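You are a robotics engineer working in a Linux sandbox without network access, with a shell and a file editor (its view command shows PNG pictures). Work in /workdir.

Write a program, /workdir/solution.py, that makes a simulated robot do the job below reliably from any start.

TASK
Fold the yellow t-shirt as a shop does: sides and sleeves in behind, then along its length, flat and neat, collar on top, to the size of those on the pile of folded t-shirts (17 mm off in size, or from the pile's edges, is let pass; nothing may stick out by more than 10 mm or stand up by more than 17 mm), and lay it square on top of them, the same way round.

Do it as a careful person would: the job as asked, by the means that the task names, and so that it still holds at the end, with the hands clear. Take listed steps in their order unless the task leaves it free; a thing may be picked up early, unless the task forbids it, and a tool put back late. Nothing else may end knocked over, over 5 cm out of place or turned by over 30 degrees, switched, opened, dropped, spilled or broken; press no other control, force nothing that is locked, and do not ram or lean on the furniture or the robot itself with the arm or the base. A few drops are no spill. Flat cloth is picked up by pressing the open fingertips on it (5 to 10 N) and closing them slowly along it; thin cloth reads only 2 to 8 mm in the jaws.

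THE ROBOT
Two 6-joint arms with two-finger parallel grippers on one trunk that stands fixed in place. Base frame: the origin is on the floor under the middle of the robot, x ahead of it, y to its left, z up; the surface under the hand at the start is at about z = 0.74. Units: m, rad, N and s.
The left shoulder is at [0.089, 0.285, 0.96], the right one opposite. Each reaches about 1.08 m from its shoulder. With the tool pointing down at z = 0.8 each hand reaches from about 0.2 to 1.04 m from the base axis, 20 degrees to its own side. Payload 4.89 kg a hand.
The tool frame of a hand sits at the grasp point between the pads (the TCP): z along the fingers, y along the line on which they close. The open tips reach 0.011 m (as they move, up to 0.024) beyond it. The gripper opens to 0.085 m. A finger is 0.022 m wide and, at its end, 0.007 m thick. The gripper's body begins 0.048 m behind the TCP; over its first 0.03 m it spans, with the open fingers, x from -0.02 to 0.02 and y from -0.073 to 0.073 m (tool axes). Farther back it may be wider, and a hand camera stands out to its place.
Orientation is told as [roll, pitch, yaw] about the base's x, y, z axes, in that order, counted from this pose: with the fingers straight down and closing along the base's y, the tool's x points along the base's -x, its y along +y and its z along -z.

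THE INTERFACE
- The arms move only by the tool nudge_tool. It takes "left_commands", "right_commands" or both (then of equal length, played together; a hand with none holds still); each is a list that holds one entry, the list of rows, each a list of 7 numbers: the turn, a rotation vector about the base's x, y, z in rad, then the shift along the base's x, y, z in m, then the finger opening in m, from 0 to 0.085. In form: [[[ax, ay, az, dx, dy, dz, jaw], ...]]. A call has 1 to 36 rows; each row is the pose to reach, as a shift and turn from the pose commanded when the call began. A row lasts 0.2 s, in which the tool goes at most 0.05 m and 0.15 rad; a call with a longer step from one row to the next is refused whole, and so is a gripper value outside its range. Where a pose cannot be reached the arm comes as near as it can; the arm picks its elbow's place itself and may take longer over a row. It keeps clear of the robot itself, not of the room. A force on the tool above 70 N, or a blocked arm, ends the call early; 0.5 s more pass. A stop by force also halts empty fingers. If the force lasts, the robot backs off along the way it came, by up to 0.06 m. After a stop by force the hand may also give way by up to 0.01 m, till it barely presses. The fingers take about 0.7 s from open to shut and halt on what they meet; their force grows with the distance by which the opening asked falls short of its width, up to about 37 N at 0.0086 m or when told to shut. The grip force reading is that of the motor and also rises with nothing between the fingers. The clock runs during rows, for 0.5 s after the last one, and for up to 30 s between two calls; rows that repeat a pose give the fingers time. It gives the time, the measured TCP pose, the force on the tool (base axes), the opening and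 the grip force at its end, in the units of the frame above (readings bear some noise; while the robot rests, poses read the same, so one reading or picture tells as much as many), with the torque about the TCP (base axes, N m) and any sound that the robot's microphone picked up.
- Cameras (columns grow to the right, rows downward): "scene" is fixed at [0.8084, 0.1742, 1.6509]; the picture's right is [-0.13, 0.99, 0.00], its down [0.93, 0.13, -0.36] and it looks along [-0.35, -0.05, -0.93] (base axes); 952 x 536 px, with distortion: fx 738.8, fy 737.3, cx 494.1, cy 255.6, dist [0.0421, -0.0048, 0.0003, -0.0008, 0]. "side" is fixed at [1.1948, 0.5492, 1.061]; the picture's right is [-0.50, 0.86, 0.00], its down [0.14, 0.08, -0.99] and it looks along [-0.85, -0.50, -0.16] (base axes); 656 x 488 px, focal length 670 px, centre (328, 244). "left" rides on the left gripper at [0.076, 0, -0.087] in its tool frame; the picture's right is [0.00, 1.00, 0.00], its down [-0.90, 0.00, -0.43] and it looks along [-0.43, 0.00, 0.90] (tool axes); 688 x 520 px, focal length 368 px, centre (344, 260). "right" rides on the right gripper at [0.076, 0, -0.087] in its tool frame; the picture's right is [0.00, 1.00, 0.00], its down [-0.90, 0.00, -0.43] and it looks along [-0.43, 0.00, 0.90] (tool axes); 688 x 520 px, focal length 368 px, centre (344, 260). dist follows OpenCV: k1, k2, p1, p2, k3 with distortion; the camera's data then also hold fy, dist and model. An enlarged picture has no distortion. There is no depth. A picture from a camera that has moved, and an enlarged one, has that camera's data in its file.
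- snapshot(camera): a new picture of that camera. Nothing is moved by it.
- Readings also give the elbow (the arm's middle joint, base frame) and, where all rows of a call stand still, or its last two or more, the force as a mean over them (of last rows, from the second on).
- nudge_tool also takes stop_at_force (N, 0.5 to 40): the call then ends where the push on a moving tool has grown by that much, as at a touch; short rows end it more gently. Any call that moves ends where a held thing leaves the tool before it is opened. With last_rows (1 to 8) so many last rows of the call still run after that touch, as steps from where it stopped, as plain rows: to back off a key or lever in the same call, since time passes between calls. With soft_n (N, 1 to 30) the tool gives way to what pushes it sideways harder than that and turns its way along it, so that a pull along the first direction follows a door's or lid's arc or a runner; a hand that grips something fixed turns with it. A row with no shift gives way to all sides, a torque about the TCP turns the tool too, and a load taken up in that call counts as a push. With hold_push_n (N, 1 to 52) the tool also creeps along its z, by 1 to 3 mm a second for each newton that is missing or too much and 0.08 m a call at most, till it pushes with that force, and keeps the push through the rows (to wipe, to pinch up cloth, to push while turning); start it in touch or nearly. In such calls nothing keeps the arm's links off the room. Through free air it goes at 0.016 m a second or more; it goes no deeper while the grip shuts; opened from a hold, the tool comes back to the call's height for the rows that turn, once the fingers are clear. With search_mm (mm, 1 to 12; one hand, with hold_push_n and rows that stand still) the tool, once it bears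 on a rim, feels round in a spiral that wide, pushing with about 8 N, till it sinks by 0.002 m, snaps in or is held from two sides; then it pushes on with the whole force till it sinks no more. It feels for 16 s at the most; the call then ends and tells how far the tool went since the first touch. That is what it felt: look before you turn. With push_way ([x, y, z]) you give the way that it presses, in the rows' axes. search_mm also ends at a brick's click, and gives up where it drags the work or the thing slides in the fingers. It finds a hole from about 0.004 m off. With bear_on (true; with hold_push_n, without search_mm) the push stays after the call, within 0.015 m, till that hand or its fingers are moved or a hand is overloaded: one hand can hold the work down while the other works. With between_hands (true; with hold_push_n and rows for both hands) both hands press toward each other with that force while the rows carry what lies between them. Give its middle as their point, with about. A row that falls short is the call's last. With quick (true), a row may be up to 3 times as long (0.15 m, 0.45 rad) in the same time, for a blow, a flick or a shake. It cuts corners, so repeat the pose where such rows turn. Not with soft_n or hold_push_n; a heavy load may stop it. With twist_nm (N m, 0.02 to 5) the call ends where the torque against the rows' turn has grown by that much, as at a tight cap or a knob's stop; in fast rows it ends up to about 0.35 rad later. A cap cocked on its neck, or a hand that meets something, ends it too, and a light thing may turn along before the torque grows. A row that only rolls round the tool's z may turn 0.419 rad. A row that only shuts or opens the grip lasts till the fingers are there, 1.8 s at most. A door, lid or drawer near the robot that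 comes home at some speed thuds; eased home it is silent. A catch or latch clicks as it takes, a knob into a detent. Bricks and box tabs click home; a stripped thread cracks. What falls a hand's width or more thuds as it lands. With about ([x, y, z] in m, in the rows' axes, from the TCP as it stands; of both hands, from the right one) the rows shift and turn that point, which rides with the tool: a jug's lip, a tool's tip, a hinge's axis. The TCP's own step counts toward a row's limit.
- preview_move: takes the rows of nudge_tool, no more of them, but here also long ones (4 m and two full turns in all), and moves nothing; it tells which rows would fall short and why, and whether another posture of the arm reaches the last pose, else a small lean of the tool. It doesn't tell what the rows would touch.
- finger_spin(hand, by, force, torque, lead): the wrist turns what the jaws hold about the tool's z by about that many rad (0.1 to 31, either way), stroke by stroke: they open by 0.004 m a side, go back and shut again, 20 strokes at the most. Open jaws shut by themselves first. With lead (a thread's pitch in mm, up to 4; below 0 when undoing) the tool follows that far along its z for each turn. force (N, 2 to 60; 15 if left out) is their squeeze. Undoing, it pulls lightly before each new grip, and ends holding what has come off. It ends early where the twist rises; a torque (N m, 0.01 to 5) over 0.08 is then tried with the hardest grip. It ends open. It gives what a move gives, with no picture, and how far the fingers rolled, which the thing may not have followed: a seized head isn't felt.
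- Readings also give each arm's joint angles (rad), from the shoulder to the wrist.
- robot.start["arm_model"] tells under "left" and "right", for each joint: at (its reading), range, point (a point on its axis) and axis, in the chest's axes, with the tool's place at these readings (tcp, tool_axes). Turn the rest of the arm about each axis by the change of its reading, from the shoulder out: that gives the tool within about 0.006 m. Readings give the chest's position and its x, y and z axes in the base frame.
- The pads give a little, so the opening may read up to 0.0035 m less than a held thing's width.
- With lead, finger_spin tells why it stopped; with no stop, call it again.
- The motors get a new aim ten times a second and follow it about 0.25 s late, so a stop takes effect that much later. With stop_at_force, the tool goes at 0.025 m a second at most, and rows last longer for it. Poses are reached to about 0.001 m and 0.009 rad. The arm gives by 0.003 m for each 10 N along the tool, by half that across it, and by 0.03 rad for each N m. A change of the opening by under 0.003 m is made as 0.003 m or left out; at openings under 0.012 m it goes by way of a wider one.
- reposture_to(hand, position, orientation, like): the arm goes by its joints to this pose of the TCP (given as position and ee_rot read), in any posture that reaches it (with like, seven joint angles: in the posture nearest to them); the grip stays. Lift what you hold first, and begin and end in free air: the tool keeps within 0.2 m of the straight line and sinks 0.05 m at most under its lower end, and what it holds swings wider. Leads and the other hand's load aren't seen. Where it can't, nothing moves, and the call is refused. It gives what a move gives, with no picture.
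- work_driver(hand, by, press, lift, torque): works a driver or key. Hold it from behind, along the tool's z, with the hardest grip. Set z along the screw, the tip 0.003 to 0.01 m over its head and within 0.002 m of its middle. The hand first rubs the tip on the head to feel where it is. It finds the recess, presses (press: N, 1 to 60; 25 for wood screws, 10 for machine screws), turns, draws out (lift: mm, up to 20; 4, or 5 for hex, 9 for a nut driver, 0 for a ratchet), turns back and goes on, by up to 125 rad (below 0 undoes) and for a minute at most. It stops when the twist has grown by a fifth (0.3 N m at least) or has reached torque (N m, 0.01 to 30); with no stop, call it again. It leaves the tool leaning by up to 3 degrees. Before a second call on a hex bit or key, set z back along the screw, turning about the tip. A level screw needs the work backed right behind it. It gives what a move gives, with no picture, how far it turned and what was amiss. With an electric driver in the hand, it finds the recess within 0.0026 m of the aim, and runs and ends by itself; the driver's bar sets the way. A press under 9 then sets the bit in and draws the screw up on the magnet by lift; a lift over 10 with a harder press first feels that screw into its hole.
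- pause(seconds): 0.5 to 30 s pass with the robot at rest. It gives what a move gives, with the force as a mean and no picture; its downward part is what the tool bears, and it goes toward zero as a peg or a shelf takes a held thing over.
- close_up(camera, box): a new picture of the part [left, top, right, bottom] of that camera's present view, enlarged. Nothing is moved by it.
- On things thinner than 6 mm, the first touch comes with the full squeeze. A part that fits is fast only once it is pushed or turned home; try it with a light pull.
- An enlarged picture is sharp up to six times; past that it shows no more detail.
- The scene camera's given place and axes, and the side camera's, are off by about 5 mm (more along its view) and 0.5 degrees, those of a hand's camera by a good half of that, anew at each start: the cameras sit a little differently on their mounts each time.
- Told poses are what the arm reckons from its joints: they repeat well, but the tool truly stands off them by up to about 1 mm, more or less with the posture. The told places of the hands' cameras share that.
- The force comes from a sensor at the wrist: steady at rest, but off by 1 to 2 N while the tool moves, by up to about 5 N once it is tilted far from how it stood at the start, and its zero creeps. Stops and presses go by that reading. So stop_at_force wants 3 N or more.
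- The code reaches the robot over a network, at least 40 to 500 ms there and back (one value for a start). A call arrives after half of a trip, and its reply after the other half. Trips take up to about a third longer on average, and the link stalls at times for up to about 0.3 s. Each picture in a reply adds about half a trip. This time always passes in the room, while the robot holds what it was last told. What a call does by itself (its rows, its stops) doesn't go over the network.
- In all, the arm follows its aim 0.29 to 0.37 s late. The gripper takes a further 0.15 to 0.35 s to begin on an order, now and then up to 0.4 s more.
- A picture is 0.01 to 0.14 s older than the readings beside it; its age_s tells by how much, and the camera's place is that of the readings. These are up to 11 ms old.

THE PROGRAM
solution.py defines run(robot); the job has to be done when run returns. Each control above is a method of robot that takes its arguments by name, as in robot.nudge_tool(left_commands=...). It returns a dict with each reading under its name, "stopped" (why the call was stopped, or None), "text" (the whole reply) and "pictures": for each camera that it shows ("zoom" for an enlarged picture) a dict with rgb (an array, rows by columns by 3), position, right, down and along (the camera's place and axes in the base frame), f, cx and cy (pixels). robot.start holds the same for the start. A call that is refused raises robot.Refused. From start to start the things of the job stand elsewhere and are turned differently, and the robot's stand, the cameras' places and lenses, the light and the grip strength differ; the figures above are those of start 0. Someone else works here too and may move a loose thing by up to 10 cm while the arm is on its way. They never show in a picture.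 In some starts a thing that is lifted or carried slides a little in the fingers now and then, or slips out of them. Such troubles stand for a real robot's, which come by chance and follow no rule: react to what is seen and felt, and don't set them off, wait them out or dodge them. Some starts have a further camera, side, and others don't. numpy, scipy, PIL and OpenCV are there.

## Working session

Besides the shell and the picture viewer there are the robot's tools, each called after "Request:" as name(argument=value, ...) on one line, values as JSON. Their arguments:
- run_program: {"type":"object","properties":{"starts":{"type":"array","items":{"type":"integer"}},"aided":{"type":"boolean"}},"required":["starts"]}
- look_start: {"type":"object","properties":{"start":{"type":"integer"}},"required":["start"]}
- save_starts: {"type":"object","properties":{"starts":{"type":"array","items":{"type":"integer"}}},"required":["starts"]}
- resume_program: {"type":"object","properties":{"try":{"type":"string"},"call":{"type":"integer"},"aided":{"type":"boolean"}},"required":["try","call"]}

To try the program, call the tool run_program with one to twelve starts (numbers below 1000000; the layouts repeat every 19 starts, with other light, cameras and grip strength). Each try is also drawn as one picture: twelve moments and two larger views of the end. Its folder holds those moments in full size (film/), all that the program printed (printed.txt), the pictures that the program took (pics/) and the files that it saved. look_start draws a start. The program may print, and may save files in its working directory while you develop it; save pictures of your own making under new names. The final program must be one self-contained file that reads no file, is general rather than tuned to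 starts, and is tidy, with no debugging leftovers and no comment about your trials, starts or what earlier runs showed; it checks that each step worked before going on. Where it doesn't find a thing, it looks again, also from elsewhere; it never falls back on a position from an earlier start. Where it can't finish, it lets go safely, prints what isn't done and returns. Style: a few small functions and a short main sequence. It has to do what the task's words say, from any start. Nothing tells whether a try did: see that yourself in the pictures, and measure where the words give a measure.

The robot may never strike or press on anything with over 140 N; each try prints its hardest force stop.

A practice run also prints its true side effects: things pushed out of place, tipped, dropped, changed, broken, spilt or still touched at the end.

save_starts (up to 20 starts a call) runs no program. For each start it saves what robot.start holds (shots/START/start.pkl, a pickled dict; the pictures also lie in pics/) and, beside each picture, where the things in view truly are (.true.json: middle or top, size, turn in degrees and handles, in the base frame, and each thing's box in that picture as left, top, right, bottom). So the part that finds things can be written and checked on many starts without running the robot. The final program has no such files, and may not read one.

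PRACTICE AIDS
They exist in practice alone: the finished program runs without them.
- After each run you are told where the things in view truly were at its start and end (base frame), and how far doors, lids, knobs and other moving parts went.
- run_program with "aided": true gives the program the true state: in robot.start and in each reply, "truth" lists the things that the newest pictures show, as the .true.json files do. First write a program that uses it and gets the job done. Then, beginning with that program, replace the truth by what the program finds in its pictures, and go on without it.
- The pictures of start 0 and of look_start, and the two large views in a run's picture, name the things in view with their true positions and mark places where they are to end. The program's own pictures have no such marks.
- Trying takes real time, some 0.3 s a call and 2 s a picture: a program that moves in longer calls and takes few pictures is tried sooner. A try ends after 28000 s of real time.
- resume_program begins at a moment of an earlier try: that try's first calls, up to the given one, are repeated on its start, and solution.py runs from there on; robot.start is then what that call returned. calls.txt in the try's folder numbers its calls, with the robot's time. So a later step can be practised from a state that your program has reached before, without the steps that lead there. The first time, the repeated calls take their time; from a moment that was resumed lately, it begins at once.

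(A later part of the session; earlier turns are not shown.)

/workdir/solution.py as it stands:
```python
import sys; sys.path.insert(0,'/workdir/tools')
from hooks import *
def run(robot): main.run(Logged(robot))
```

```bash
cd /workdir; cat tools/hooks.py; cat tools/mock3.py | head -120
```

```text
import sys,time,os,re,json; sys.path.insert(0,'/workdir')
import numpy as np, cv2, main
from main import *
def say(*a):
    with open('log.txt','a') as f: print(*a,file=f)
main.print=lambda *a:say('   PRINT',*a)
def start_no(): return int(re.findall(r'start(\d+)',os.getcwd())[-1])
def start_data(i=None):
    import pickle
    return pickle.load(open(f'/workdir/shots/{(start_no() if i is None else i)%19}/start.pkl','rb'))
def saved_table(i=None):
    s=start_data(i); return Table([s['pictures'][c] for c in ('scene','left','right')])
S=SimpleNamespace(n=0,k=0,truth={},t0=time.time(),arms=None)
def keep(r):
    for t in (r.get('truth') or []): S.truth[t['name']]=t
def truth(name):
    for n,t in S.truth.items():
        if name in n: return t
def caller():
    f=sys._getframe(2); out=[]
    while f and len(out)<6:
        n=f.f_code.co_name
        if n not in('play','move','picture','<lambda>','call','run','<genexpr>','<listcomp>','<module>','wrapped') and not n.startswith('_'): out.append(n)
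        f=f.f_back
    return '<'.join(out[:3])
class Logged:
    def __init__(s,r):
        s.r=r; s.start=r.start; s.Refused=r.Refused; keep(r.start); say('begin',time.ctime())
    def __getattr__(s,name):
        def call(**kw):
            r=getattr(s.r,name)(**kw); S.n+=1; keep(r); t=truth('yellow')
            if name=='nudge_tool':
                say(f"[{S.n} t={r.get('clock')} w={time.time()-S.t0:.0f}] {caller()}",*[f"| {h[0]} {r[h+'_position']} F{r[h+'_force']} j{r[h+'_gripper_width']}" for h in HANDS if h+'_commands' in kw],(r.get('stopped') or '')[:110])
            else: say(f'[{S.n}] {name}',kw,caller())
            if t and name!='nudge_tool': say('      K',t.get('own_corners'),'n',t.get('neck'),'top',t['top_z'],'open',t.get('lies_open'),'c',t.get('centre'))
            return r
        return call
def save(name,rgb):
    S.k+=1; cv2.imwrite(f'top{S.k:02d}_{name}.png',rgb[...,::-1])
def px(grid,z):
    a=(z-grid[0,0]); return int(round(dot(a,grid[0,1]-grid[0,0])/abs(grid[0,1]-grid[0,0])**2)),int(round(dot(a,grid[1,0]-grid[0,0])/abs(grid[1,0]-grid[0,0])**2))
def wrap(owner,name,after=None,before=None):
    f=getattr(owner,name)
    def wrapped(*a,**k):
        if before: before(*a,**k)
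        r=f(*a,**k)
        if after: after(r,*a,**k)
        return r
    setattr(owner,name,wrapped)
def _shirt(r,s,view,grid,patch,before=None):
    im=view.copy()
    for q,m in list(zip(s.neck+s.up*PATTERN.points,s.met))[::3]: cv2.circle(im,px(grid,q),2,(0,255,0) if m>.5 else (255,0,0),-1)
    cv2.putText(im,'%d %s'%(s.match,'%.1f'%s.unevenness()),(90,1070),0,1.3,(0,255,255),2)
    save('shirt',im[380:,40:720])
    say('   SHIRT area %.3f up %s score %.0f uneven %.2f collar %.2f at %s dir %.0f'%(patch.area,s.face_up,s.match,s.unevenness(),s.collar.match,np.round(S.arms.table.local(s.centre),2),np.degrees(np.angle(np.conj(s.up/S.arms.table.along)))))
wrap(Shirt,'__init__',_shirt)
def _seen(r,*a,**k): S.view,S.grid=r[:2]
wrap(main,'see_yellow',_seen)
def _arms(r,s,*a): S.arms=s
wrap(Arms,'__init__',_arms)
def _plan(arms,plan):
    t=arms.table; say('   PLAN cost %.2f end %s forward %.0f grips'%(plan.cost,np.round(t.local(plan.end),3),np.degrees(np.angle(np.conj(plan.forward/t.along)))),{h:(complex(np.round(t.local(plane(q)),3)),q[3:6].round(2).tolist()) for h,q in plan.grips.items()})
wrap(main,'lay_out',before=_plan)
def _pp(r,arms,a,b,along,level,turn=0.,**k): S.way,S.turn=[a,b],turn
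wrap(main,'plan_press',_pp)
def _slide(arms,plan,force=4): say('   SLIDE',np.round(arms.table.local(np.array(S.way)),2),round(S.turn,2),force,plan and {h:'lean %.2f'%length(np.array(p)[:,4:6]).max() for h,p in plan[1].items()})
wrap(main,'slide',before=_slide)
def _pinch(arms,grips,out): say('   PINCH',{h:(complex(np.round(arms.table.local(plane(q)),3)),'lean %.2f'%length(q[4:6])) for h,q in grips.items()})
wrap(main,'pinch',before=_pinch)
def _pile(p,arms): S.pile=p; say('   PILE',np.round(p.centre,3),'local',np.round(arms.table.local(p.centre),3),'yaw %.1f size %.3f %.3f h %.3f'%(np.degrees(np.angle(p.up/1j)),p.length,p.width,p.height))
wrap(main,'see_pile',_pile)
def show_box(b,name,other=None):
    c=b if other is None else other
    g=c.centre+c.up*np.add.outer(np.arange(1,-1,-1/250),1j*np.arange(1,-1,-1/250))*(0.24 if b.length>0.3 else 0.16)
    rows,cols=(((g-S.grid[0,0])/(e-S.grid[0,0])).real.astype(np.float32) for e in (S.grid[1,0],S.grid[0,1]))
    im=cv2.remap(S.view,cols,rows,cv2.INTER_CUBIC)
    for x,col in ((b,(0,255,0)),(other,(255,0,0))):
        if x is not None: cv2.polylines(im,[np.array([px(g,x.place(a*x.length/2+1j*k*x.width/2)) for a,k in ((1,1),(1,-1),(-1,-1),(-1,1))])],True,col,1)
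    t=truth('yellow'); top=t['top_z'] if t else 0
    cv2.putText(im,'%.0fx%.0f out %.0f top %.0f'%(1000*b.length,1000*b.width,1000*b.sticks_out(),1000*(top-.74)),(5,490),0,0.9,(0,0,255),2)
    save(name,im); say('   BOX',name,'%.3f x %.3f'%(b.length,b.width),'extent',np.round([b.outline.real.min(),b.outline.imag.min(),b.outline.imag.max()],3),'top %.3f'%top,'local',np.round(S.arms.table.local(b.centre),3))
wrap(main,'fold_sides',lambda r,*a:show_box(r,'strip'))
wrap(main,'fold_length',lambda r,*a:show_box(r,'bundle'))
def marks(name,b):
    t=truth('yellow')
    if not t: return
    P=np.array(t['own_corners']+[t['neck']]); z=(plane(P)-b.centre)/b.up
    say('   MARKS',name,*['%s(%.0f,%.0f,%.0f)'%(n,1000*w.real,1000*w.imag,1000*(h-.74)) for n,w,h in zip('hem hem cuff cuff neck'.split(),z,P[:,2])])
def _topview(r,pictures,grid,height): S.last=(r,grid)
wrap(main,'top_view',_topview)
def _relief(r,*a): S.relief=r
wrap(main,'relief',_relief)
def _over(b,arms,place,up,base):
    S.view,S.grid=S.last; ground=.041*(base>0); inner=cv2.erode(b.patch.filled.astype(np.uint8), np.ones((15, 15))) > 0; R=S.relief-ground
    im=cv2.applyColorMap(np.clip(R/.05*255,0,255).astype(np.uint8),cv2.COLORMAP_JET)*b.patch.filled[...,None]; cv2.circle(im,px(S.grid,b.peak),6,(255,255,255),2)
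    t=truth('yellow'); top=1000*(t['top_z']-.74-ground) if t else 0
    cv2.putText(im,'pk %.0f med %.0f true %.0f'%(1000*R[inner].max(),1000*np.median(R[inner]),top),(55,345),0,.7,(255,255,255),2); save('relief',im[50:350,50:350,::-1])
    say('   RELIEF peak %.0f at %s med %.0f true %.0f'%(1000*R[inner].max(),np.round(1000*(b.peak-b.centre)/b.up),1000*np.median(R[inner]),top))
wrap(main,'look_over',_over)
def _stacked(b,arms,p):
    show_box(b,'onpile',p)
    say('   RESULT off',np.round(1000*(b.centre-p.centre)/p.up,1),'turn %.1f'%np.degrees(np.angle(b.up/p.up)),'misfit %.0f'%(1000*misfit(b,p)),'square',lies_square(b,p),'up %.0f'%(1000*b.stands_up),flaws(b,p)); marks('onpile',b); piles('stacked')
wrap(main,'see_stacked',_stacked)
wrap(main,'shovel',before=lambda arms,places,*a:say('   SHOVEL',np.round(arms.table.local(places[[0,-1]]),2)))
def _lined(arms,b,p): say('   TOW from',np.round(1000*(b.centre-p.centre)/p.up),'turn %.1f'%np.degrees(np.angle(b.up/p.up)))
wrap(main,'tow',before=_lined)
wrap(main,'see_bundle',lambda b,arms:(show_box(b,'lined'),marks('lined',b)))
wrap(main,'stack',lambda r,*a:say('   STACKED',r[1]))
wrap(main,'take_off',before=lambda *a:say('   TAKEOFF'))
def _tow(r,arms,b,p,*a): side_at(arms.robot,p.centre,0.79,0.17,'landed')
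wrap(main,'tow',_tow)
def piles(name):
    say('   PILES',name,[(n.split()[1],t.get('centre'),t.get('yaw')) for n,t in S.truth.items() if 'folded' in n])
    b,y=truth('blue'),truth('yellow')
    if b and y and name=='stacked':
        up=1j*np.exp(1j*np.radians(b['yaw'])); z=(plane(np.array([y['centre'],y['neck']]))-plane(np.array(b['centre'])))/up; say('   TRUE middle,neck on blue',np.round(1000*z),'blue',b['centre'][:2],b['yaw'])
wrap(main,'settle',lambda r,arms,p:(side_at(arms.robot,p.centre,0.79,0.17,'end'),piles('settled')))
wrap(main,'see_pile',lambda *a:piles('seen'))
wrap(main,'plan_stacking',lambda r,arms,b,p:say('   DEPOT',np.round(arms.table.local(np.array(r[:2])),3),r[2]))
def why(arms,paths,start=None):
    rows=timed(start or arms.aim,paths); B={}; out={}
    for h in HANDS:
        span,roll,B[h]=posture(h,rows[h])
        out[h]=dict(span=span.max().round(3),roll=abs(roll).max().round(2),wall=(TABLE_DEPTH-arms.table.local(plane(B[h])).imag-RADII).min().round(3),table=((B[h][:,5:,2]-RADII[5:]).min()-TABLE_Z).round(3))
    ap=length(B['left'][:,:,None]-B['right'][:,None])-RADII[:,None]-RADII
    return {h:{k:float(v) for k,v in o.items()} for h,o in out.items()},float(ap.min().round(3)),[int(i) for i in np.unravel_index(ap.argmin(),ap.shape)]
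def _easiest(r,arms,options):
    if r is None:
        rest={h:rest_pose(arms,h) for h in HANDS}; S.quiet or say('   NO OPTION of',len(options))
        for o in sorted(options,key=lambda o:o[0])[:0 if S.quiet else 2]: say('   WHY',list(o[1]),why(arms,{h:p[1:] for h,p in o[1].items()},{**rest,**{h:p[0] for h,p in o[1].items()}}))
wrap(main,'easiest',_easiest)
_move=Arms.move
def move(s,paths,*a,**k):
    try: return _move(s,paths,*a,**k)
    except Setback as e:
        if 'no room' in str(e): say('   NOROOM',caller(),why(s,paths),'from',{h:s.aim[h].round(2).tolist() for h in HANDS},'now %.3f'%clearance(s.pose,s.table),'to',{h:p[-1].round(2).tolist() for h,p in paths.items()})
        raise
Arms.move=move
main.watch=lambda arms,place,name:side_at(arms.robot,place,0.79,0.17,name)
def side_at(robot,place,z,size=0.22,name='side'):
    p=robot.start['pictures'].get('side')
    if p is None: return
    c,r=project(p,space(np.array([place]),z)); w=p['f']*size/length(space(place,z)-p['position']); H,W=p['rgb'].shape[:2]
    box=[int(np.clip(c[0]-w,0,W-20)),int(np.clip(r[0]-w*.75,0,H-20)),int(np.clip(c[0]+w,20,W)),int(np.clip(r[0]+w*.75,20,H))]
    try: save('v'+name,robot.close_up(camera='side',box=box)['pictures']['zoom']['rgb'])
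    except robot.Refused as e: say('refused',e)
def sweep(pictures,grid,low,high,step=0.0015,win=7):
    hs=np.arange(low,high,step); score=[]
    for h in hs:
        V=[]
        for p in pictures:
            g=cv2.remap(p['rgb'].astype(np.float32).sum(2),*project(p,space(grid,TABLE_Z+h)),cv2.INTER_LINEAR)
            g=cv2.GaussianBlur(g,(0,0),0.8)-cv2.GaussianBlur(g,(0,0),3); V.append(g/np.sqrt(cv2.GaussianBlur(g*g,(0,0),win/2)+0.3))
        score.append(cv2.GaussianBlur(sum(a*b for a,b in zip(V,V[1:])),(0,0),win/2))
    score=np.array(score); return hs[score.argmax(0)],score.max(0)/(len(pictures)-1)
def parts(rows,table):
    out={}; balls={}
    for h in HANDS:
        span,roll,balls[h]=posture(h,rows[h]); wrist=balls[h][:,WRIST]
        ob=np.hypot(np.maximum(0,wrist[...,0]-BEAM_FRONT),np.maximum(0,wrist[...,2]-BEAM_TOP))
        d=dict(reach=10*(ARM_SPAN+.006-span),near=span-LEAST_SPAN,roll=.3*(3-abs(roll)),wall=(TABLE_DEPTH-table.local(plane(balls[h])).imag-RADII).min(1),
               table=(balls[h][:,5:,2]-RADII[5:]).min(1)-TABLE_Z+.01,beam=(np.minimum(ob,abs(plane(wrist)-MAST)-.03)-RADII[WRIST]).min(1),
               shoulder=(length(wrist[:,:,None]-balls[h][:,None,SHOULDER])-RADII[WRIST][:,None]-RADII[SHOULDER]).min((1,2)),axis=abs(plane(wrist[:,8])-BASE[h])-.18)
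        out.update({h[0]+'.'+k:v for k,v in d.items()})
    out['arms']=(length(balls['left'][:,:,None]-balls['right'][:,None])-RADII[:,None]-RADII).min((1,2))
    return ' '.join('%s %.3f@%.1f'%(k,v.min(),v.argmin()/len(v)) for k,v in out.items() if v.min()<.02)

S.quiet=0
def _fp(r,*a): S.quiet=0; say('   PLACE %.1f'%r[0],r[1] and np.round(S.arms.table.local(r[1]),3))
wrap(main,'folding_place',_fp,lambda *a:setattr(S,'quiet',1))
wrap(main,'fold',before=lambda arms,p:p and say('   FOLD cost %.1f'%p[0],{h[0]:round(float(dot(plane(within_reach(h,q[-2])[0][4:6]),p[2][h][1])),2) for h,q in p[1].items()}))
"""dry run with a synthetic cloth: python3 tools/mock3.py START..."""
import sys,os,pickle,glob,json,time; sys.path[:0]=['/workdir/tools','/workdir']
import numpy as np, cv2
from mock2 import Mock,R0
import solution, hooks; from hooks import *
G=np.add.outer(np.arange(-0.1,1.4,0.001),1j*np.arange(-1,1,0.001))
def look(im,z): return cv2.remap(im,((z.imag+1)*1000).astype(np.float32),((z.real+0.1)*1000).astype(np.float32),cv2.INTER_NEAREST)
def poly(z): return cv2.fillPoly(np.zeros(G.shape,np.uint8),[np.c_[(z.imag+1)*1000,(z.real+.1)*1000].round().astype(np.int32)],1)
half=np.array([z for _,z in HALF_OUTLINE]); OUT=np.r_[half,np.conj(half[::-1])]
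W=SimpleNamespace()
def flat(neck,up,face): W.mask=poly(neck+up*OUT); W.face=face; W.print=neck-0.15*up; W.h=0.003; W.heap=None
class M(Mock):
    def snapshot(s,camera):
        if camera not in HANDS: return dict(s.st)
        R=s.R[camera]; pos=s.p[camera]+R@[0.076,0,-0.087]
        p=dict(position=pos,right=R@[0,1,0],down=R@[-.9026,0,-.4305],along=R@[-.4305,0,.9026],f=368,cx=344,cy=260)
        c,r=np.meshgrid(np.arange(688),np.arange(520)); d=p['along']+((c-344)/368)[...,None]*p['right']+((r-260)/368)[...,None]*p['down']
        hit=lambda h:plane(pos+d*((TABLE_Z+h-pos[2])/np.minimum(d[...,2],-1e-3))[...,None])
        im=np.full((520,688,3),(190,185,175),np.uint8)
        z=hit(0.033); on=look(W.pile,z)>0; im[on]=(60,90,170); im[on&(abs(z-W.pc)<0.03)]=(200,60,60)
        z=hit(W.h); on=look(W.mask,z)>0; im[on]=(220,170,40)
        if W.face: im[on&(abs(z-W.print)<0.03)]=(30,60,160)
        p['rgb']=im; return dict(s.st,pictures={camera:p})
def laid(r,arms,plan):
    if plan.body is None:
        k=np.argmin([abs(plane(q)-W.cuff) for q in plan.grips.values()]); sg=SIDE[list(plan.grips)[k]]
        cuff=plan.end+sg*0.25*plan.turned
        for side in (1,-1):
            a,b=mirrored(CUFF_TOP,side),mirrored(HEM_CORNER,-side)
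            up=-sg*plan.turned/unit(b-a); neck=cuff-up*a
            if dot(neck-plan.end,plan.forward)<0: break
        flat(neck,up,side*W.sg>0); W.mask*=(dot(G-plan.end,plan.forward)<0.02)
    else: flat(plan.end+0.085*plan.forward,plan.forward,not W.face)
def planned(r,*a): pass
def slid(r,arms,plan,force=4):
    place,goal,turn=S.way[0],S.way[-1],S.turn
    if W.mask.sum()>60000 and force<5 and W.h<.01: goal=goal-min(abs(goal-place),.018)*unit(goal-place)
    if force>5: W.pile=look(W.pile,G-goal+place); W.pc+=goal-place; return
    W.mask=look(W.mask,(G-goal)*np.exp(-1j*turn)+place); W.print=goal+(W.print-place)*np.exp(1j*turn); W.heap=W.heap and (W.heap[0],goal+(W.heap[1]-place)*np.exp(1j*turn),W.heap[2]); W.cuff=goal+(W.cuff-place)*np.exp(1j*turn)
wrap(main,'plan_fold',planned); wrap(main,'slide',slid)
def folded(r,arms,plan):
    e=list(plan[2].values())[0]; crease,square=(e[0]+e[2])/2,unit(e[0]-e[2])
    if W.mask.sum()<76000: crease=crease+.03*square
    if len(plan[1])==1 and not W.__dict__.pop('half',0): W.half=1; W.mask=W.mask*((dot(G-crease,square)<0)|(abs(G-plane(list(plan[1].values())[0][0]))>0.17)).astype(np.uint8)
    else:
        keep=dot(G-crease,square)<0; W.mask=(W.mask|look(W.mask,G-2*dot(G-crease,square)*square))*keep.astype(np.uint8)
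        if W.mask.sum()<60000: W.face=True; W.print=G[W.mask>0].mean()+.03*square
def stacked(r,arms,bundle,pile,*a,**k): W.mask=look(W.mask,(G-pile.centre)/pile.up*bundle.up+bundle.centre); W.h=.05; W.print=pile.place(-.03)
def pushed(r,arms,places,*a): d=(places[2]-places[1])*(len(places)==4); W.pile=look(W.pile,G-d); W.mask=look(W.mask,G-d); W.pc+=d; W.print+=d
wrap(main,'shovel',pushed); wrap(main,'lay_out',laid); wrap(main,'fold',folded); wrap(main,'tow',stacked)
main.relief=lambda p,g,h:np.full(g.shape,h[10]); S.relief=np.zeros((400,400))
for st in map(int,sys.argv[1:]):
    d=f'/tmp/runs/999_start{st}'; os.makedirs(d,exist_ok=True); os.chdir(d); os.system('rm -f *'); S.k=S.n=0; np.random.seed(st); W.sg=1 if st%38<19 else -1
    seen=pickle.load(open(f'/workdir/runs/025_start{st%19}/seen.pkl','rb')); P=seen['pile']; W.pile=poly(P.points); W.pc=P.centre
    W.mask=poly(seen['shirt'][2].points); W.face=False; W.h=0.003; W.print=0; W.heap=None
    m=M(st,[]); t=time.time()
    real=main.see_shirt; first=[1]
    def see(arms,before=None):
        r=real(arms,before)
        if first:
            first.clear(); seen['shirt'][2].tree=cKDTree(space(seen['shirt'][2].points)); r=Shirt(*seen['shirt']); a,b=max(combinations(r.corners(),2),key=lambda ab:abs(ab[0][0]-ab[1][0])+ab[0][2]+ab[1][2]); W.cuff=min((a[0],b[0]),key=lambda z:S.arms.table.local(z).real)
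            return r
        return r
    main.see_shirt=see; solution.run(m); main.see_shirt=real
    print('=====',st,'clock',m.st['clock'],'cpu %.0f'%(time.time()-t),flush=True); os.system(r'grep -v "^\[" log.txt | grep -v "   K " | grep -v "^begin\|WHY\|PILES\|MARKS\|NO OPTION" | uniq -c | cut -c5- | sed "s/{.neck.*//" | cut -c1-170 | head -60')
```

```bash
cd /workdir; grep -n "NOROOM\|PRINT" runs/045_start65/log.txt | cut -c1-520; cat /tmp/feasL.py; cat /tmp/why.py; cat /tmp/tabs.py; cat tools/mock2.py | head -50
```

```text
66:   NOROOM let_go<lay_out<spread ({'left': {'span': 0.665, 'roll': 1.43, 'wall': 0.563, 'table': 0.05}, 'right': {'span': 0.384, 'roll': 0.97, 'wall': 0.093, 'table': 0.05}}, 0.012, [2, 10, 26]) from {'left': [0.37, -0.35, 0.02, -2.45, 0.57, -0.49, 0.02], 'right': [0.43, -0.67, 0.02, -0.36, 0.37, 0.65, 0.02]} now 0.025 to {'left': [0.39, -0.36, 0.11, -2.45, 0.28, -0.24, 0.02], 'right': [0.44, -0.66, 0.11, -0.36, 0.18, 0.33, 0.02]}
67:   PRINT Setback: no room for a move
81:   PRINT Setback: a hand fell short of its aim
101:   PRINT Setback: a hand fell short of its aim
120:   PRINT Setback: a pinch came up empty
298:   PRINT Setback: a hand fell short of its aim
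300:   PRINT Setback: a hand fell short of its aim
341:   NOROOM travel<pinch<lay_out ({'left': {'span': 0.784, 'roll': 2.32, 'wall': 0.463, 'table': 0.05}, 'right': {'span': 0.631, 'roll': 1.57, 'wall': 0.198, 'table': 0.05}}, 0.011, [22, 11, 23]) from {'left': [0.41, 0.66, 0.32, 0.6, 0.0, 0.0, 0.08], 'right': [0.5, -0.54, 0.4, 0.0, 0.2, 0.0, 0.08]} now 0.060 to {'left': [0.41, -0.4, 0.11, 1.3, 0.05, -0.01, 0.03], 'right': [0.74, -0.63, 0.11, 1.08, -0.04, 0.02, 0.03]}
342:   PRINT Setback: no room for a move
352:   NOROOM travel<pinch<lay_out ({'left': {'span': 0.784, 'roll': 0.78, 'wall': 0.485, 'table': 0.05}, 'right': {'span': 0.629, 'roll': 1.48, 'wall': 0.198, 'table': 0.05}}, 0.011, [22, 11, 23]) from {'left': [0.41, 0.66, 0.32, 0.6, 0.0, 0.0, 0.08], 'right': [0.5, -0.54, 0.4, 0.0, 0.2, 0.0, 0.08]} now 0.060 to {'left': [0.41, -0.39, 0.11, -1.81, 0.05, -0.01, 0.03], 'right': [0.74, -0.63, 0.11, 0.99, -0.04, 0.03, 0.03]}
353:   PRINT Setback: no room for a move
428:   PRINT Setback: the t-shirt has shifted
531:   NOROOM lay_out<spread<make_bundle ({'left': {'span': 0.797, 'roll': 0.36, 'wall': 0.611, 'table': 0.05}, 'right': {'span': 0.576, 'roll': 1.67, 'wall': 0.114, 'table': 0.05}}, 0.008, [11, 12, 21]) from {'left': [0.72, -0.32, 0.0, -0.74, 0.2, -0.25, 0.0], 'right': [0.65, -0.74, -0.0, 0.32, -0.02, 0.05, 0.0]} now 0.046 to {'left': [0.33, -0.28, 0.38, -0.66, 0.0, 0.0, 0.0], 'right': [0.29, -0.71, 0.38, 0.4, 0.0, 0.0, 0.0]}
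532:   PRINT Setback: no room for a move
592:   NOROOM let_go<lay_out<spread ({'left': {'span': 0.721, 'roll': 1.35, 'wall': 0.558, 'table': 0.05}, 'right': {'span': 0.429, 'roll': 0.99, 'wall': 0.066, 'table': 0.05}}, 0.007, [1, 7, 26]) from {'left': [0.35, -0.32, 0.02, -2.38, 0.61, -0.44, 0.02], 'right': [0.45, -0.7, 0.02, -0.29, 0.31, 0.68, 0.02]} now 0.025 to {'left': [0.36, -0.34, 0.11, -2.38, 0.0, -0.0, 0.02], 'right': [0.46, -0.68, 0.11, -0.29, 0.0, 0.0, 0.02]}
593:   PRINT Setback: no room for a move
662:   PRINT Not done: the t-shirt does not come to lie flat
import sys,os,pickle,time; sys.path[:0]=['/workdir/tools','/workdir']
import numpy as np
from mock2 import Mock
import main; from main import *
st=int(sys.argv[1]); deg=float(sys.argv[2]); obst=int(sys.argv[3])
s=pickle.load(open(f'/workdir/shots/{st%19}/start.pkl','rb'))
table=Table([s['pictures'][c] for c in ('scene','left','right')])
arms=Arms(Mock(st,[]),table)
P=pickle.load(open(f'/workdir/runs/025_start{st%19}/seen.pkl','rb'))['pile']
pile=P
pile=P; pile.length,pile.width,pile.height=.229,.188,.034
if obst: table.obstacle=pile
print('pile',np.round(table.local(pile.centre),3))
up=table.along*np.exp(-1j*np.radians(deg))
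sh=[.2+.074j,.2-.074j]; crease=.19-.229-.015
us=np.arange(.18,.40,.03); print('    ',*['%4.2f'%u for u in us])
for v in np.arange(.09,.34,.03):
    row=[]
    for u in us:
        p=plan_length_fold(arms,table.place(u+1j*v),up,sh,crease); row.append('%4.1f'%p[0] if p else '  - ')
    print('%.2f'%v,*row,flush=True)
import sys,os,pickle,time; sys.path[:0]=['/workdir/tools','/workdir']
os.chdir('/tmp')
import numpy as np
from mock2 import Mock
import hooks; from hooks import *
st=int(sys.argv[1]); deg=float(sys.argv[2]); c=complex(sys.argv[3])
table=saved_table(st); arms=Arms(Mock(st,[]),table)
up=table.along*np.exp(-1j*np.radians(deg)); centre=table.place(c)
sh=[.2+.074j,.2-.074j]; crease=.19-.229-.015
got=[]; main.easiest=lambda a,o:got.extend(o)
plan_length_fold(arms,centre,up,sh,crease)
res=[]
for cost,paths,held in got:
    rows={h:within_reach(h,np.array(p)) for h,p in paths.items()}
    lean={h:float(dot(plane(rows[h][-2][4:6]),up)) for h in HANDS}
    cl=clearances(rows,table); res.append((cl.min(),cost,lean,rows))
for lo in (.25,-.05,-.5):
    r=sorted([x for x in res if min(x[2].values())>lo],key=lambda x:-x[0])[:2]
    for cl,cost,lean,rows in r:
        B={h:posture(h,rows[h])[2] for h in HANDS}; ap=length(B['left'][:,:,None]-B['right'][:,None])-RADII[:,None]-RADII
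        print(lo,'room %.3f cost %.1f'%(cl,cost),{h[0]:round(v,2) for h,v in lean.items()},'end',{h[0]:rows[h][-2].round(2)[[0,1,3,4,5]].tolist() for h in HANDS},parts(rows,table),np.unravel_index(ap.argmin(),ap.shape).__repr__().replace('np.int64',''))
import sys,pickle,glob; sys.path[:0]=['/workdir']
import numpy as np
from main import *
R={}
for f in glob.glob('/workdir/shots/*/start.pkl'):
    st=int(f.split('/')[-2]); s=pickle.load(open(f,'rb')); t=Table([s['pictures'][c] for c in ('scene','left','right')])
    R.setdefault(st%19,[]).append((st,t,s))
for k in sorted(R):
    print(k,' | '.join('%d: %.2f %.0f s%.1f'%(st,t.corner.real,np.degrees(np.angle(t.along)),t.support) for st,t,s in sorted(R[k],key=lambda x:x[0])))
import sys,os,pickle,glob,json; sys.path[:0]=['/workdir/tools','/workdir']
import numpy as np, geo
from base import ik,Rot,R0,norm,HANDS
class Mock:
    class Refused(Exception): pass
    def __init__(s,i,pics):
        s.start=pickle.load(open(f'/workdir/shots/{i%19}/start.pkl','rb')); s.st=dict(s.start); s.pics=pics; s.k=0
        s.start['truth']=[t for f in glob.glob(f'/workdir/shots/{i%19}/pics/*.true.json') for t in json.load(open(f))['things']]
        s.p={h:np.array(s.start[h+'_position']) for h in HANDS}; s.R={h:R0 for h in HANDS}; s.st['stopped']=None
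    def nudge_tool(s,**kw):
        for h in HANDS:
            if h+'_commands' not in kw: continue
            rows=np.array(kw[h+'_commands'][0]); n=len(rows); assert 0<n<=36
            P=s.p[h]+rows[:,3:6]; R=Rot.from_rotvec(rows[:,:3]).as_matrix()@s.R[h]
            dp=norm(np.diff(np.vstack([s.p[h],P]),axis=0)); RR=np.concatenate([s.R[h][None],R])
            dr=Rot.from_matrix(RR[1:]@RR[:-1].transpose(0,2,1)).magnitude(); q=3 if kw.get('quick') else 1
            assert dp.max()<=0.05*q and dr.max()<=0.15*q,(dp.max(),dr.max())
            k=ik(h,P,R)
            if k['D'].max()>0.812 or abs(k['q6']).max()>3.0: print('   REACH',h,k['D'].max(),abs(k['q6']).max())
            s.p[h],s.R[h]=P[-1],R[-1]
            s.st[h+'_position']=P[-1].round(4).tolist(); s.st[h+'_ee_rot']=Rot.from_matrix(R[-1]@R0.T).as_euler('xyz').tolist(); s.st[h+'_gripper_width']=max(rows[-1,6],0.0065)
        s.st['clock']=round(s.st['clock']+0.2*n+0.7,1)
        return dict(s.st)
    def snapshot(s,camera):
        p=geo.loadpic(s.pics[s.k%len(s.pics)]); s.k+=1
        return dict(s.st,pictures={camera:p})
    def close_up(s,camera,box): return dict(s.st,pictures={'zoom':{'rgb':np.zeros((9,9,3),np.uint8)}})
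    def pause(s,seconds): return dict(s.st)
if __name__=='__main__':
    st=int(sys.argv[1]); d=f'/tmp/runs/999_start{st}'; os.makedirs(d,exist_ok=True)
    pics=[os.path.abspath(f) for a in sys.argv[2:] for f in sorted(glob.glob('/workdir/runs/'+a)) if '/000_' not in f]
    os.chdir(d); open('log.txt','w')
    import solution
    m=Mock(st,pics); solution.run(m); print('clock',m.st['clock']); os.system(r'grep -v "^\[" log.txt | grep -v "   K " | grep -v "^right_\|^left_\|^chest\|^clock" | cut -c1-600')
```

```bash
cd /workdir; grep -v "^\[\|   K \|WHY\|PILES\|MARKS\|NO OPTION" runs/045_start65/log.txt | cut -c1-200 | head -80; grep -rn "preview_move" tools/*.py | head -5
```

```text
begin Sat Dec 26 14:14:37 2026
   PILE (0.967-0.526j) local (0.689+0.264j) yaw 166.9 size 0.230 0.190 h 0.042
   SHIRT area 0.036 up False score 99 uneven 18.94 collar 0.55 at (0.37+0.25j) dir 44
   PLAN cost 4.87 end (0.42+0.23j) forward 10 grips {'left': ((0.352+0.146j), [-0.36, 0.44, -0.22]), 'right': ((0.328+0.377j), [-0.3, 0.0, 0.05])}
   PINCH {'left': ((0.352+0.146j), 'lean 0.50'), 'right': ((0.328+0.377j), 'lean 0.05')}
   SHIRT area 0.097 up True score 200 uneven 11.52 collar 0.78 at (0.3+0.21j) dir 143
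   PLAN cost 14.26 end (0.42+0.27j) forward 5 grips {'left': ((0.139+0.143j), [-1.46, 0.05, 0.01]), 'right': ((0.341+0.416j), [-0.4, 0.02, 0.05])}
   PINCH {'left': ((0.139+0.143j), 'lean 0.05'), 'right': ((0.341+0.416j), 'lean 0.05')}
   SHIRT area 0.137 up False score 222 uneven 1.41 collar 0.49 at (0.29+0.26j) dir 2
   PLAN cost 20.00 end (0.12+0.25j) forward 170 grips {'left': ((0.445+0.109j), [-1.08, 0.23, -0.54]), 'right': ((0.434+0.42j), [-2.14, 0.1, 0.24])}
   PINCH {'left': ((0.445+0.109j), 'lean 0.59'), 'right': ((0.434+0.42j), 'lean 0.26')}
   NOROOM let_go<lay_out<spread ({'left': {'span': 0.665, 'roll': 1.43, 'wall': 0.563, 'table': 0.05}, 'right': {'span': 0.384, 'roll': 0.97, 'wall': 0.093, 'table': 0.05}}, 0.012, [2, 10, 26]) from {
   PRINT Setback: no room for a move
   SHIRT area 0.143 up True score 276 uneven 1.04 collar 0.92 at (0.25+0.23j) dir 167
   PLAN cost 16.80 end (0.44+0.25j) forward 0 grips {'left': ((0.078+0.114j), [-1.88, -0.03, -0.27]), 'right': ((0.119+0.405j), [-0.82, -0.13, 0.21])}
   PINCH {'left': ((0.078+0.114j), 'lean 0.27'), 'right': ((0.119+0.405j), 'lean 0.25')}
   PRINT Setback: a hand fell short of its aim
   SHIRT area 0.045 up False score 143 uneven 18.94 collar 0.56 at (0.14+0.25j) dir 167
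   PLAN cost 0.88 end (0.48+0.27j) forward -5 grips {'left': ((0.126+0.057j), [-2.71, 0.02, -0.05]), 'right': ((0.157+0.469j), [0.26, -0.01, 0.05])}
   PINCH {'left': ((0.126+0.057j), 'lean 0.05'), 'right': ((0.157+0.469j), 'lean 0.05')}
   PRINT Setback: a hand fell short of its aim
   SHIRT area 0.052 up False score 136 uneven 11.31 collar 0.72 at (0.16+0.3j) dir 143
   PLAN cost 4.87 end (0.52+0.25j) forward 0 grips {'left': ((0.086+0.15j), [-2.06, -0.05, -0.2]), 'right': ((0.206+0.527j), [0.4, 0.0, 0.06])}
   PINCH {'left': ((0.086+0.15j), 'lean 0.21'), 'right': ((0.206+0.527j), 'lean 0.06')}
   PRINT Setback: a pinch came up empty
   SHIRT area 0.053 up False score 136 uneven 12.15 collar 0.51 at (0.16+0.3j) dir -160
   PLAN cost 5.50 end (0.06+0.25j) forward -180 grips {'left': ((0.094+0.162j), [-1.94, -0.04, -0.25]), 'right': ((0.168+0.509j), [-1.01, -0.11, 0.27])}
   PINCH {'left': ((0.094+0.162j), 'lean 0.26'), 'right': ((0.168+0.509j), 'lean 0.29')}
   SHIRT area 0.103 up False score 255 uneven 11.03 collar 0.94 at (0.19+0.26j) dir 41
   SHIRT area 0.103 up False score 257 uneven 11.07 collar 0.94 at (0.19+0.26j) dir 41
   SHIRT area 0.103 up False score 255 uneven 11.03 collar 0.94 at (0.19+0.26j) dir 41
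   PLAN cost 1.11 end (0.48+0.27j) forward 0 grips {'left': ((0.061+0.006j), [-2.44, 0.03, -0.04]), 'right': ((0.054+0.507j), [-0.71, 0.03, 0.04])}
   PINCH {'left': ((0.061+0.006j), 'lean 0.05'), 'right': ((0.054+0.507j), 'lean 0.05')}
   SHIRT area 0.100 up False score 268 uneven 11.17 collar 0.93 at (0.35+0.27j) dir 143
   PLAN cost 14.57 end (0.42+0.25j) forward 5 grips {'left': ((0.193+0.226j), [-1.46, 0.09, -0.36]), 'right': ((0.379+0.474j), [-0.4, 0.02, 0.05])}
   PINCH {'left': ((0.193+0.226j), 'lean 0.38'), 'right': ((0.379+0.474j), 'lean 0.05')}
   SHIRT area 0.137 up False score 282 uneven 1.09 collar 0.91 at (0.28+0.23j) dir 5
   FOLD cost 7.1 {'r': 0.5, 'l': -0.35}
   PINCH {'right': ((0.357+0.027j), 'lean 0.25'), 'left': ((0.127+0.063j), 'lean 0.05')}
   SHIRT area 0.108 up False score 180 uneven 3.89 collar 0.61 at (0.27+0.27j) dir 4
   FOLD cost 0.0 {'r': 0.28}
   PINCH {'right': ((0.322+0.452j), 'lean 0.05')}
   SHIRT area 0.081 up False score 108 uneven 7.12 collar 0.71 at (0.26+0.23j) dir 6
   FOLD cost 0.2 {'r': 0.6}
   PINCH {'right': ((0.119+0.338j), 'lean 0.21')}
   SHIRT area 0.078 up False score 105 uneven 7.33 collar 0.71 at (0.26+0.23j) dir 6
   FOLD cost 0.0 {'r': 0.41}
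   PINCH {'right': ((0.102+0.303j), 'lean 0.05')}
   SHIRT area 0.078 up False score 105 uneven 7.35 collar 0.72 at (0.26+0.23j) dir 6
   BOX strip 0.447 x 0.183 extent [-0.227 -0.103  0.094] top 0.779 local (0.27+0.231j)
   PLACE 6.2 (0.26+0.09j)
   SLIDE [0.27+0.23j 0.26+0.07j] 0.0 4 {'right': 'lean 0.00'}
   BOX lined 0.416 x 0.174 extent [-0.214 -0.11   0.096] top 0.775 local (0.263+0.103j)
   PLACE 6.0 (0.34+0.15j)
   SLIDE [0.26+0.1j  0.35+0.16j] 0.0 4 {'right': 'lean 0.00'}
   BOX lined 0.433 x 0.180 extent [-0.22  -0.097  0.093] top 0.775 local (0.337+0.142j)
   FOLD cost 5.1 {'l': -0.02, 'r': 0.6}
   PINCH {'left': ((0.514+0.064j), 'lean 0.68'), 'right': ((0.521+0.198j), 'lean 0.65')}
   PRINT Setback: a hand fell short of its aim
   PRINT Setback: a hand fell short of its aim
   PILE (0.967-0.526j) local (0.689+0.264j) yaw 167.0 size 0.230 0.189 h 0.044
   SHIRT area 0.041 up True score 96 uneven 18.94 collar 0.55 at (0.16+0.15j) dir 80
   PLAN cost 4.36 end (0.44+0.23j) forward 5 grips {'left': ((0.222+0.031j), [-0.4, -0.03, -0.04]), 'right': ((0.088+0.236j), [-0.54, 0.03, 0.04])}
   PINCH {'left': ((0.222+0.031j), 'lean 0.05'), 'right': ((0.088+0.236j), 'lean 0.05')}
   SHIRT area 0.086 up False score 125 uneven 18.94 collar 0.60 at (0.32+0.19j) dir 135
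   PLAN cost 2.60 end (0.46+0.25j) forward 5 grips {'left': ((0.132+0.133j), [1.3, 0.05, -0.01]), 'right': ((0.46+0.367j), [1.08, -0.04, 0.02])}
   PINCH {'left': ((0.132+0.133j), 'lean 0.05'), 'right': ((0.46+0.367j), 'lean 0.05')}
   NOROOM travel<pinch<lay_out ({'left': {'span': 0.784, 'roll': 2.32, 'wall': 0.463, 'table': 0.05}, 'right': {'span': 0.631, 'roll': 1.57, 'wall': 0.198, 'table': 0.05}}, 0.011, [22, 11, 23]) from {
   PRINT Setback: no room for a move
   SHIRT area 0.086 up False score 125 uneven 18.94 collar 0.60 at (0.32+0.19j) dir 135
   PLAN cost 3.25 end (0.42+0.25j) forward 20 grips {'left': ((0.132+0.133j), [-1.81, 0.05, -0.01]), 'right': ((0.459+0.366j), [0.99, -0.04, 0.03])}
   PINCH {'left': ((0.132+0.133j), 'lean 0.05'), 'right': ((0.459+0.366j), 'lean 0.05')}
   NOROOM travel<pinch<lay_out ({'left': {'span': 0.784, 'roll': 0.78, 'wall': 0.485, 'table': 0.05}, 'right': {'span': 0.629, 'roll': 1.48, 'wall': 0.198, 'table': 0.05}}, 0.011, [22, 11, 23]) from {
   PRINT Setback: no room for a move
   SHIRT area 0.086 up False score 126 uneven 18.94 collar 0.60 at (0.32+0.19j) dir 135
   PLAN cost 1.15 end (0.44+0.27j) forward 5 grips {'left': ((0.132+0.133j), [-1.83, 0.05, -0.01]), 'right': ((0.333+0.378j), [-0.87, 0.04, 0.03])}
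   PINCH {'left': ((0.132+0.133j), 'lean 0.05'), 'right': ((0.333+0.378j), 'lean 0.05')}
   SHIRT area 0.084 up False score 122 uneven 10.55 collar 0.45 at (0.35+0.26j) dir 145
   PLAN cost 1.32 end (0.48+0.27j) forward -5 grips {'left': ((0.367+0.086j), [-3.19, 0.32, -0.06]), 'right': ((0.438+0.483j), [0.58, -0.03, 0.04])}
   PINCH {'left': ((0.367+0.086j), 'lean 0.32'), 'right': ((0.438+0.483j), 'lean 0.05')}
```

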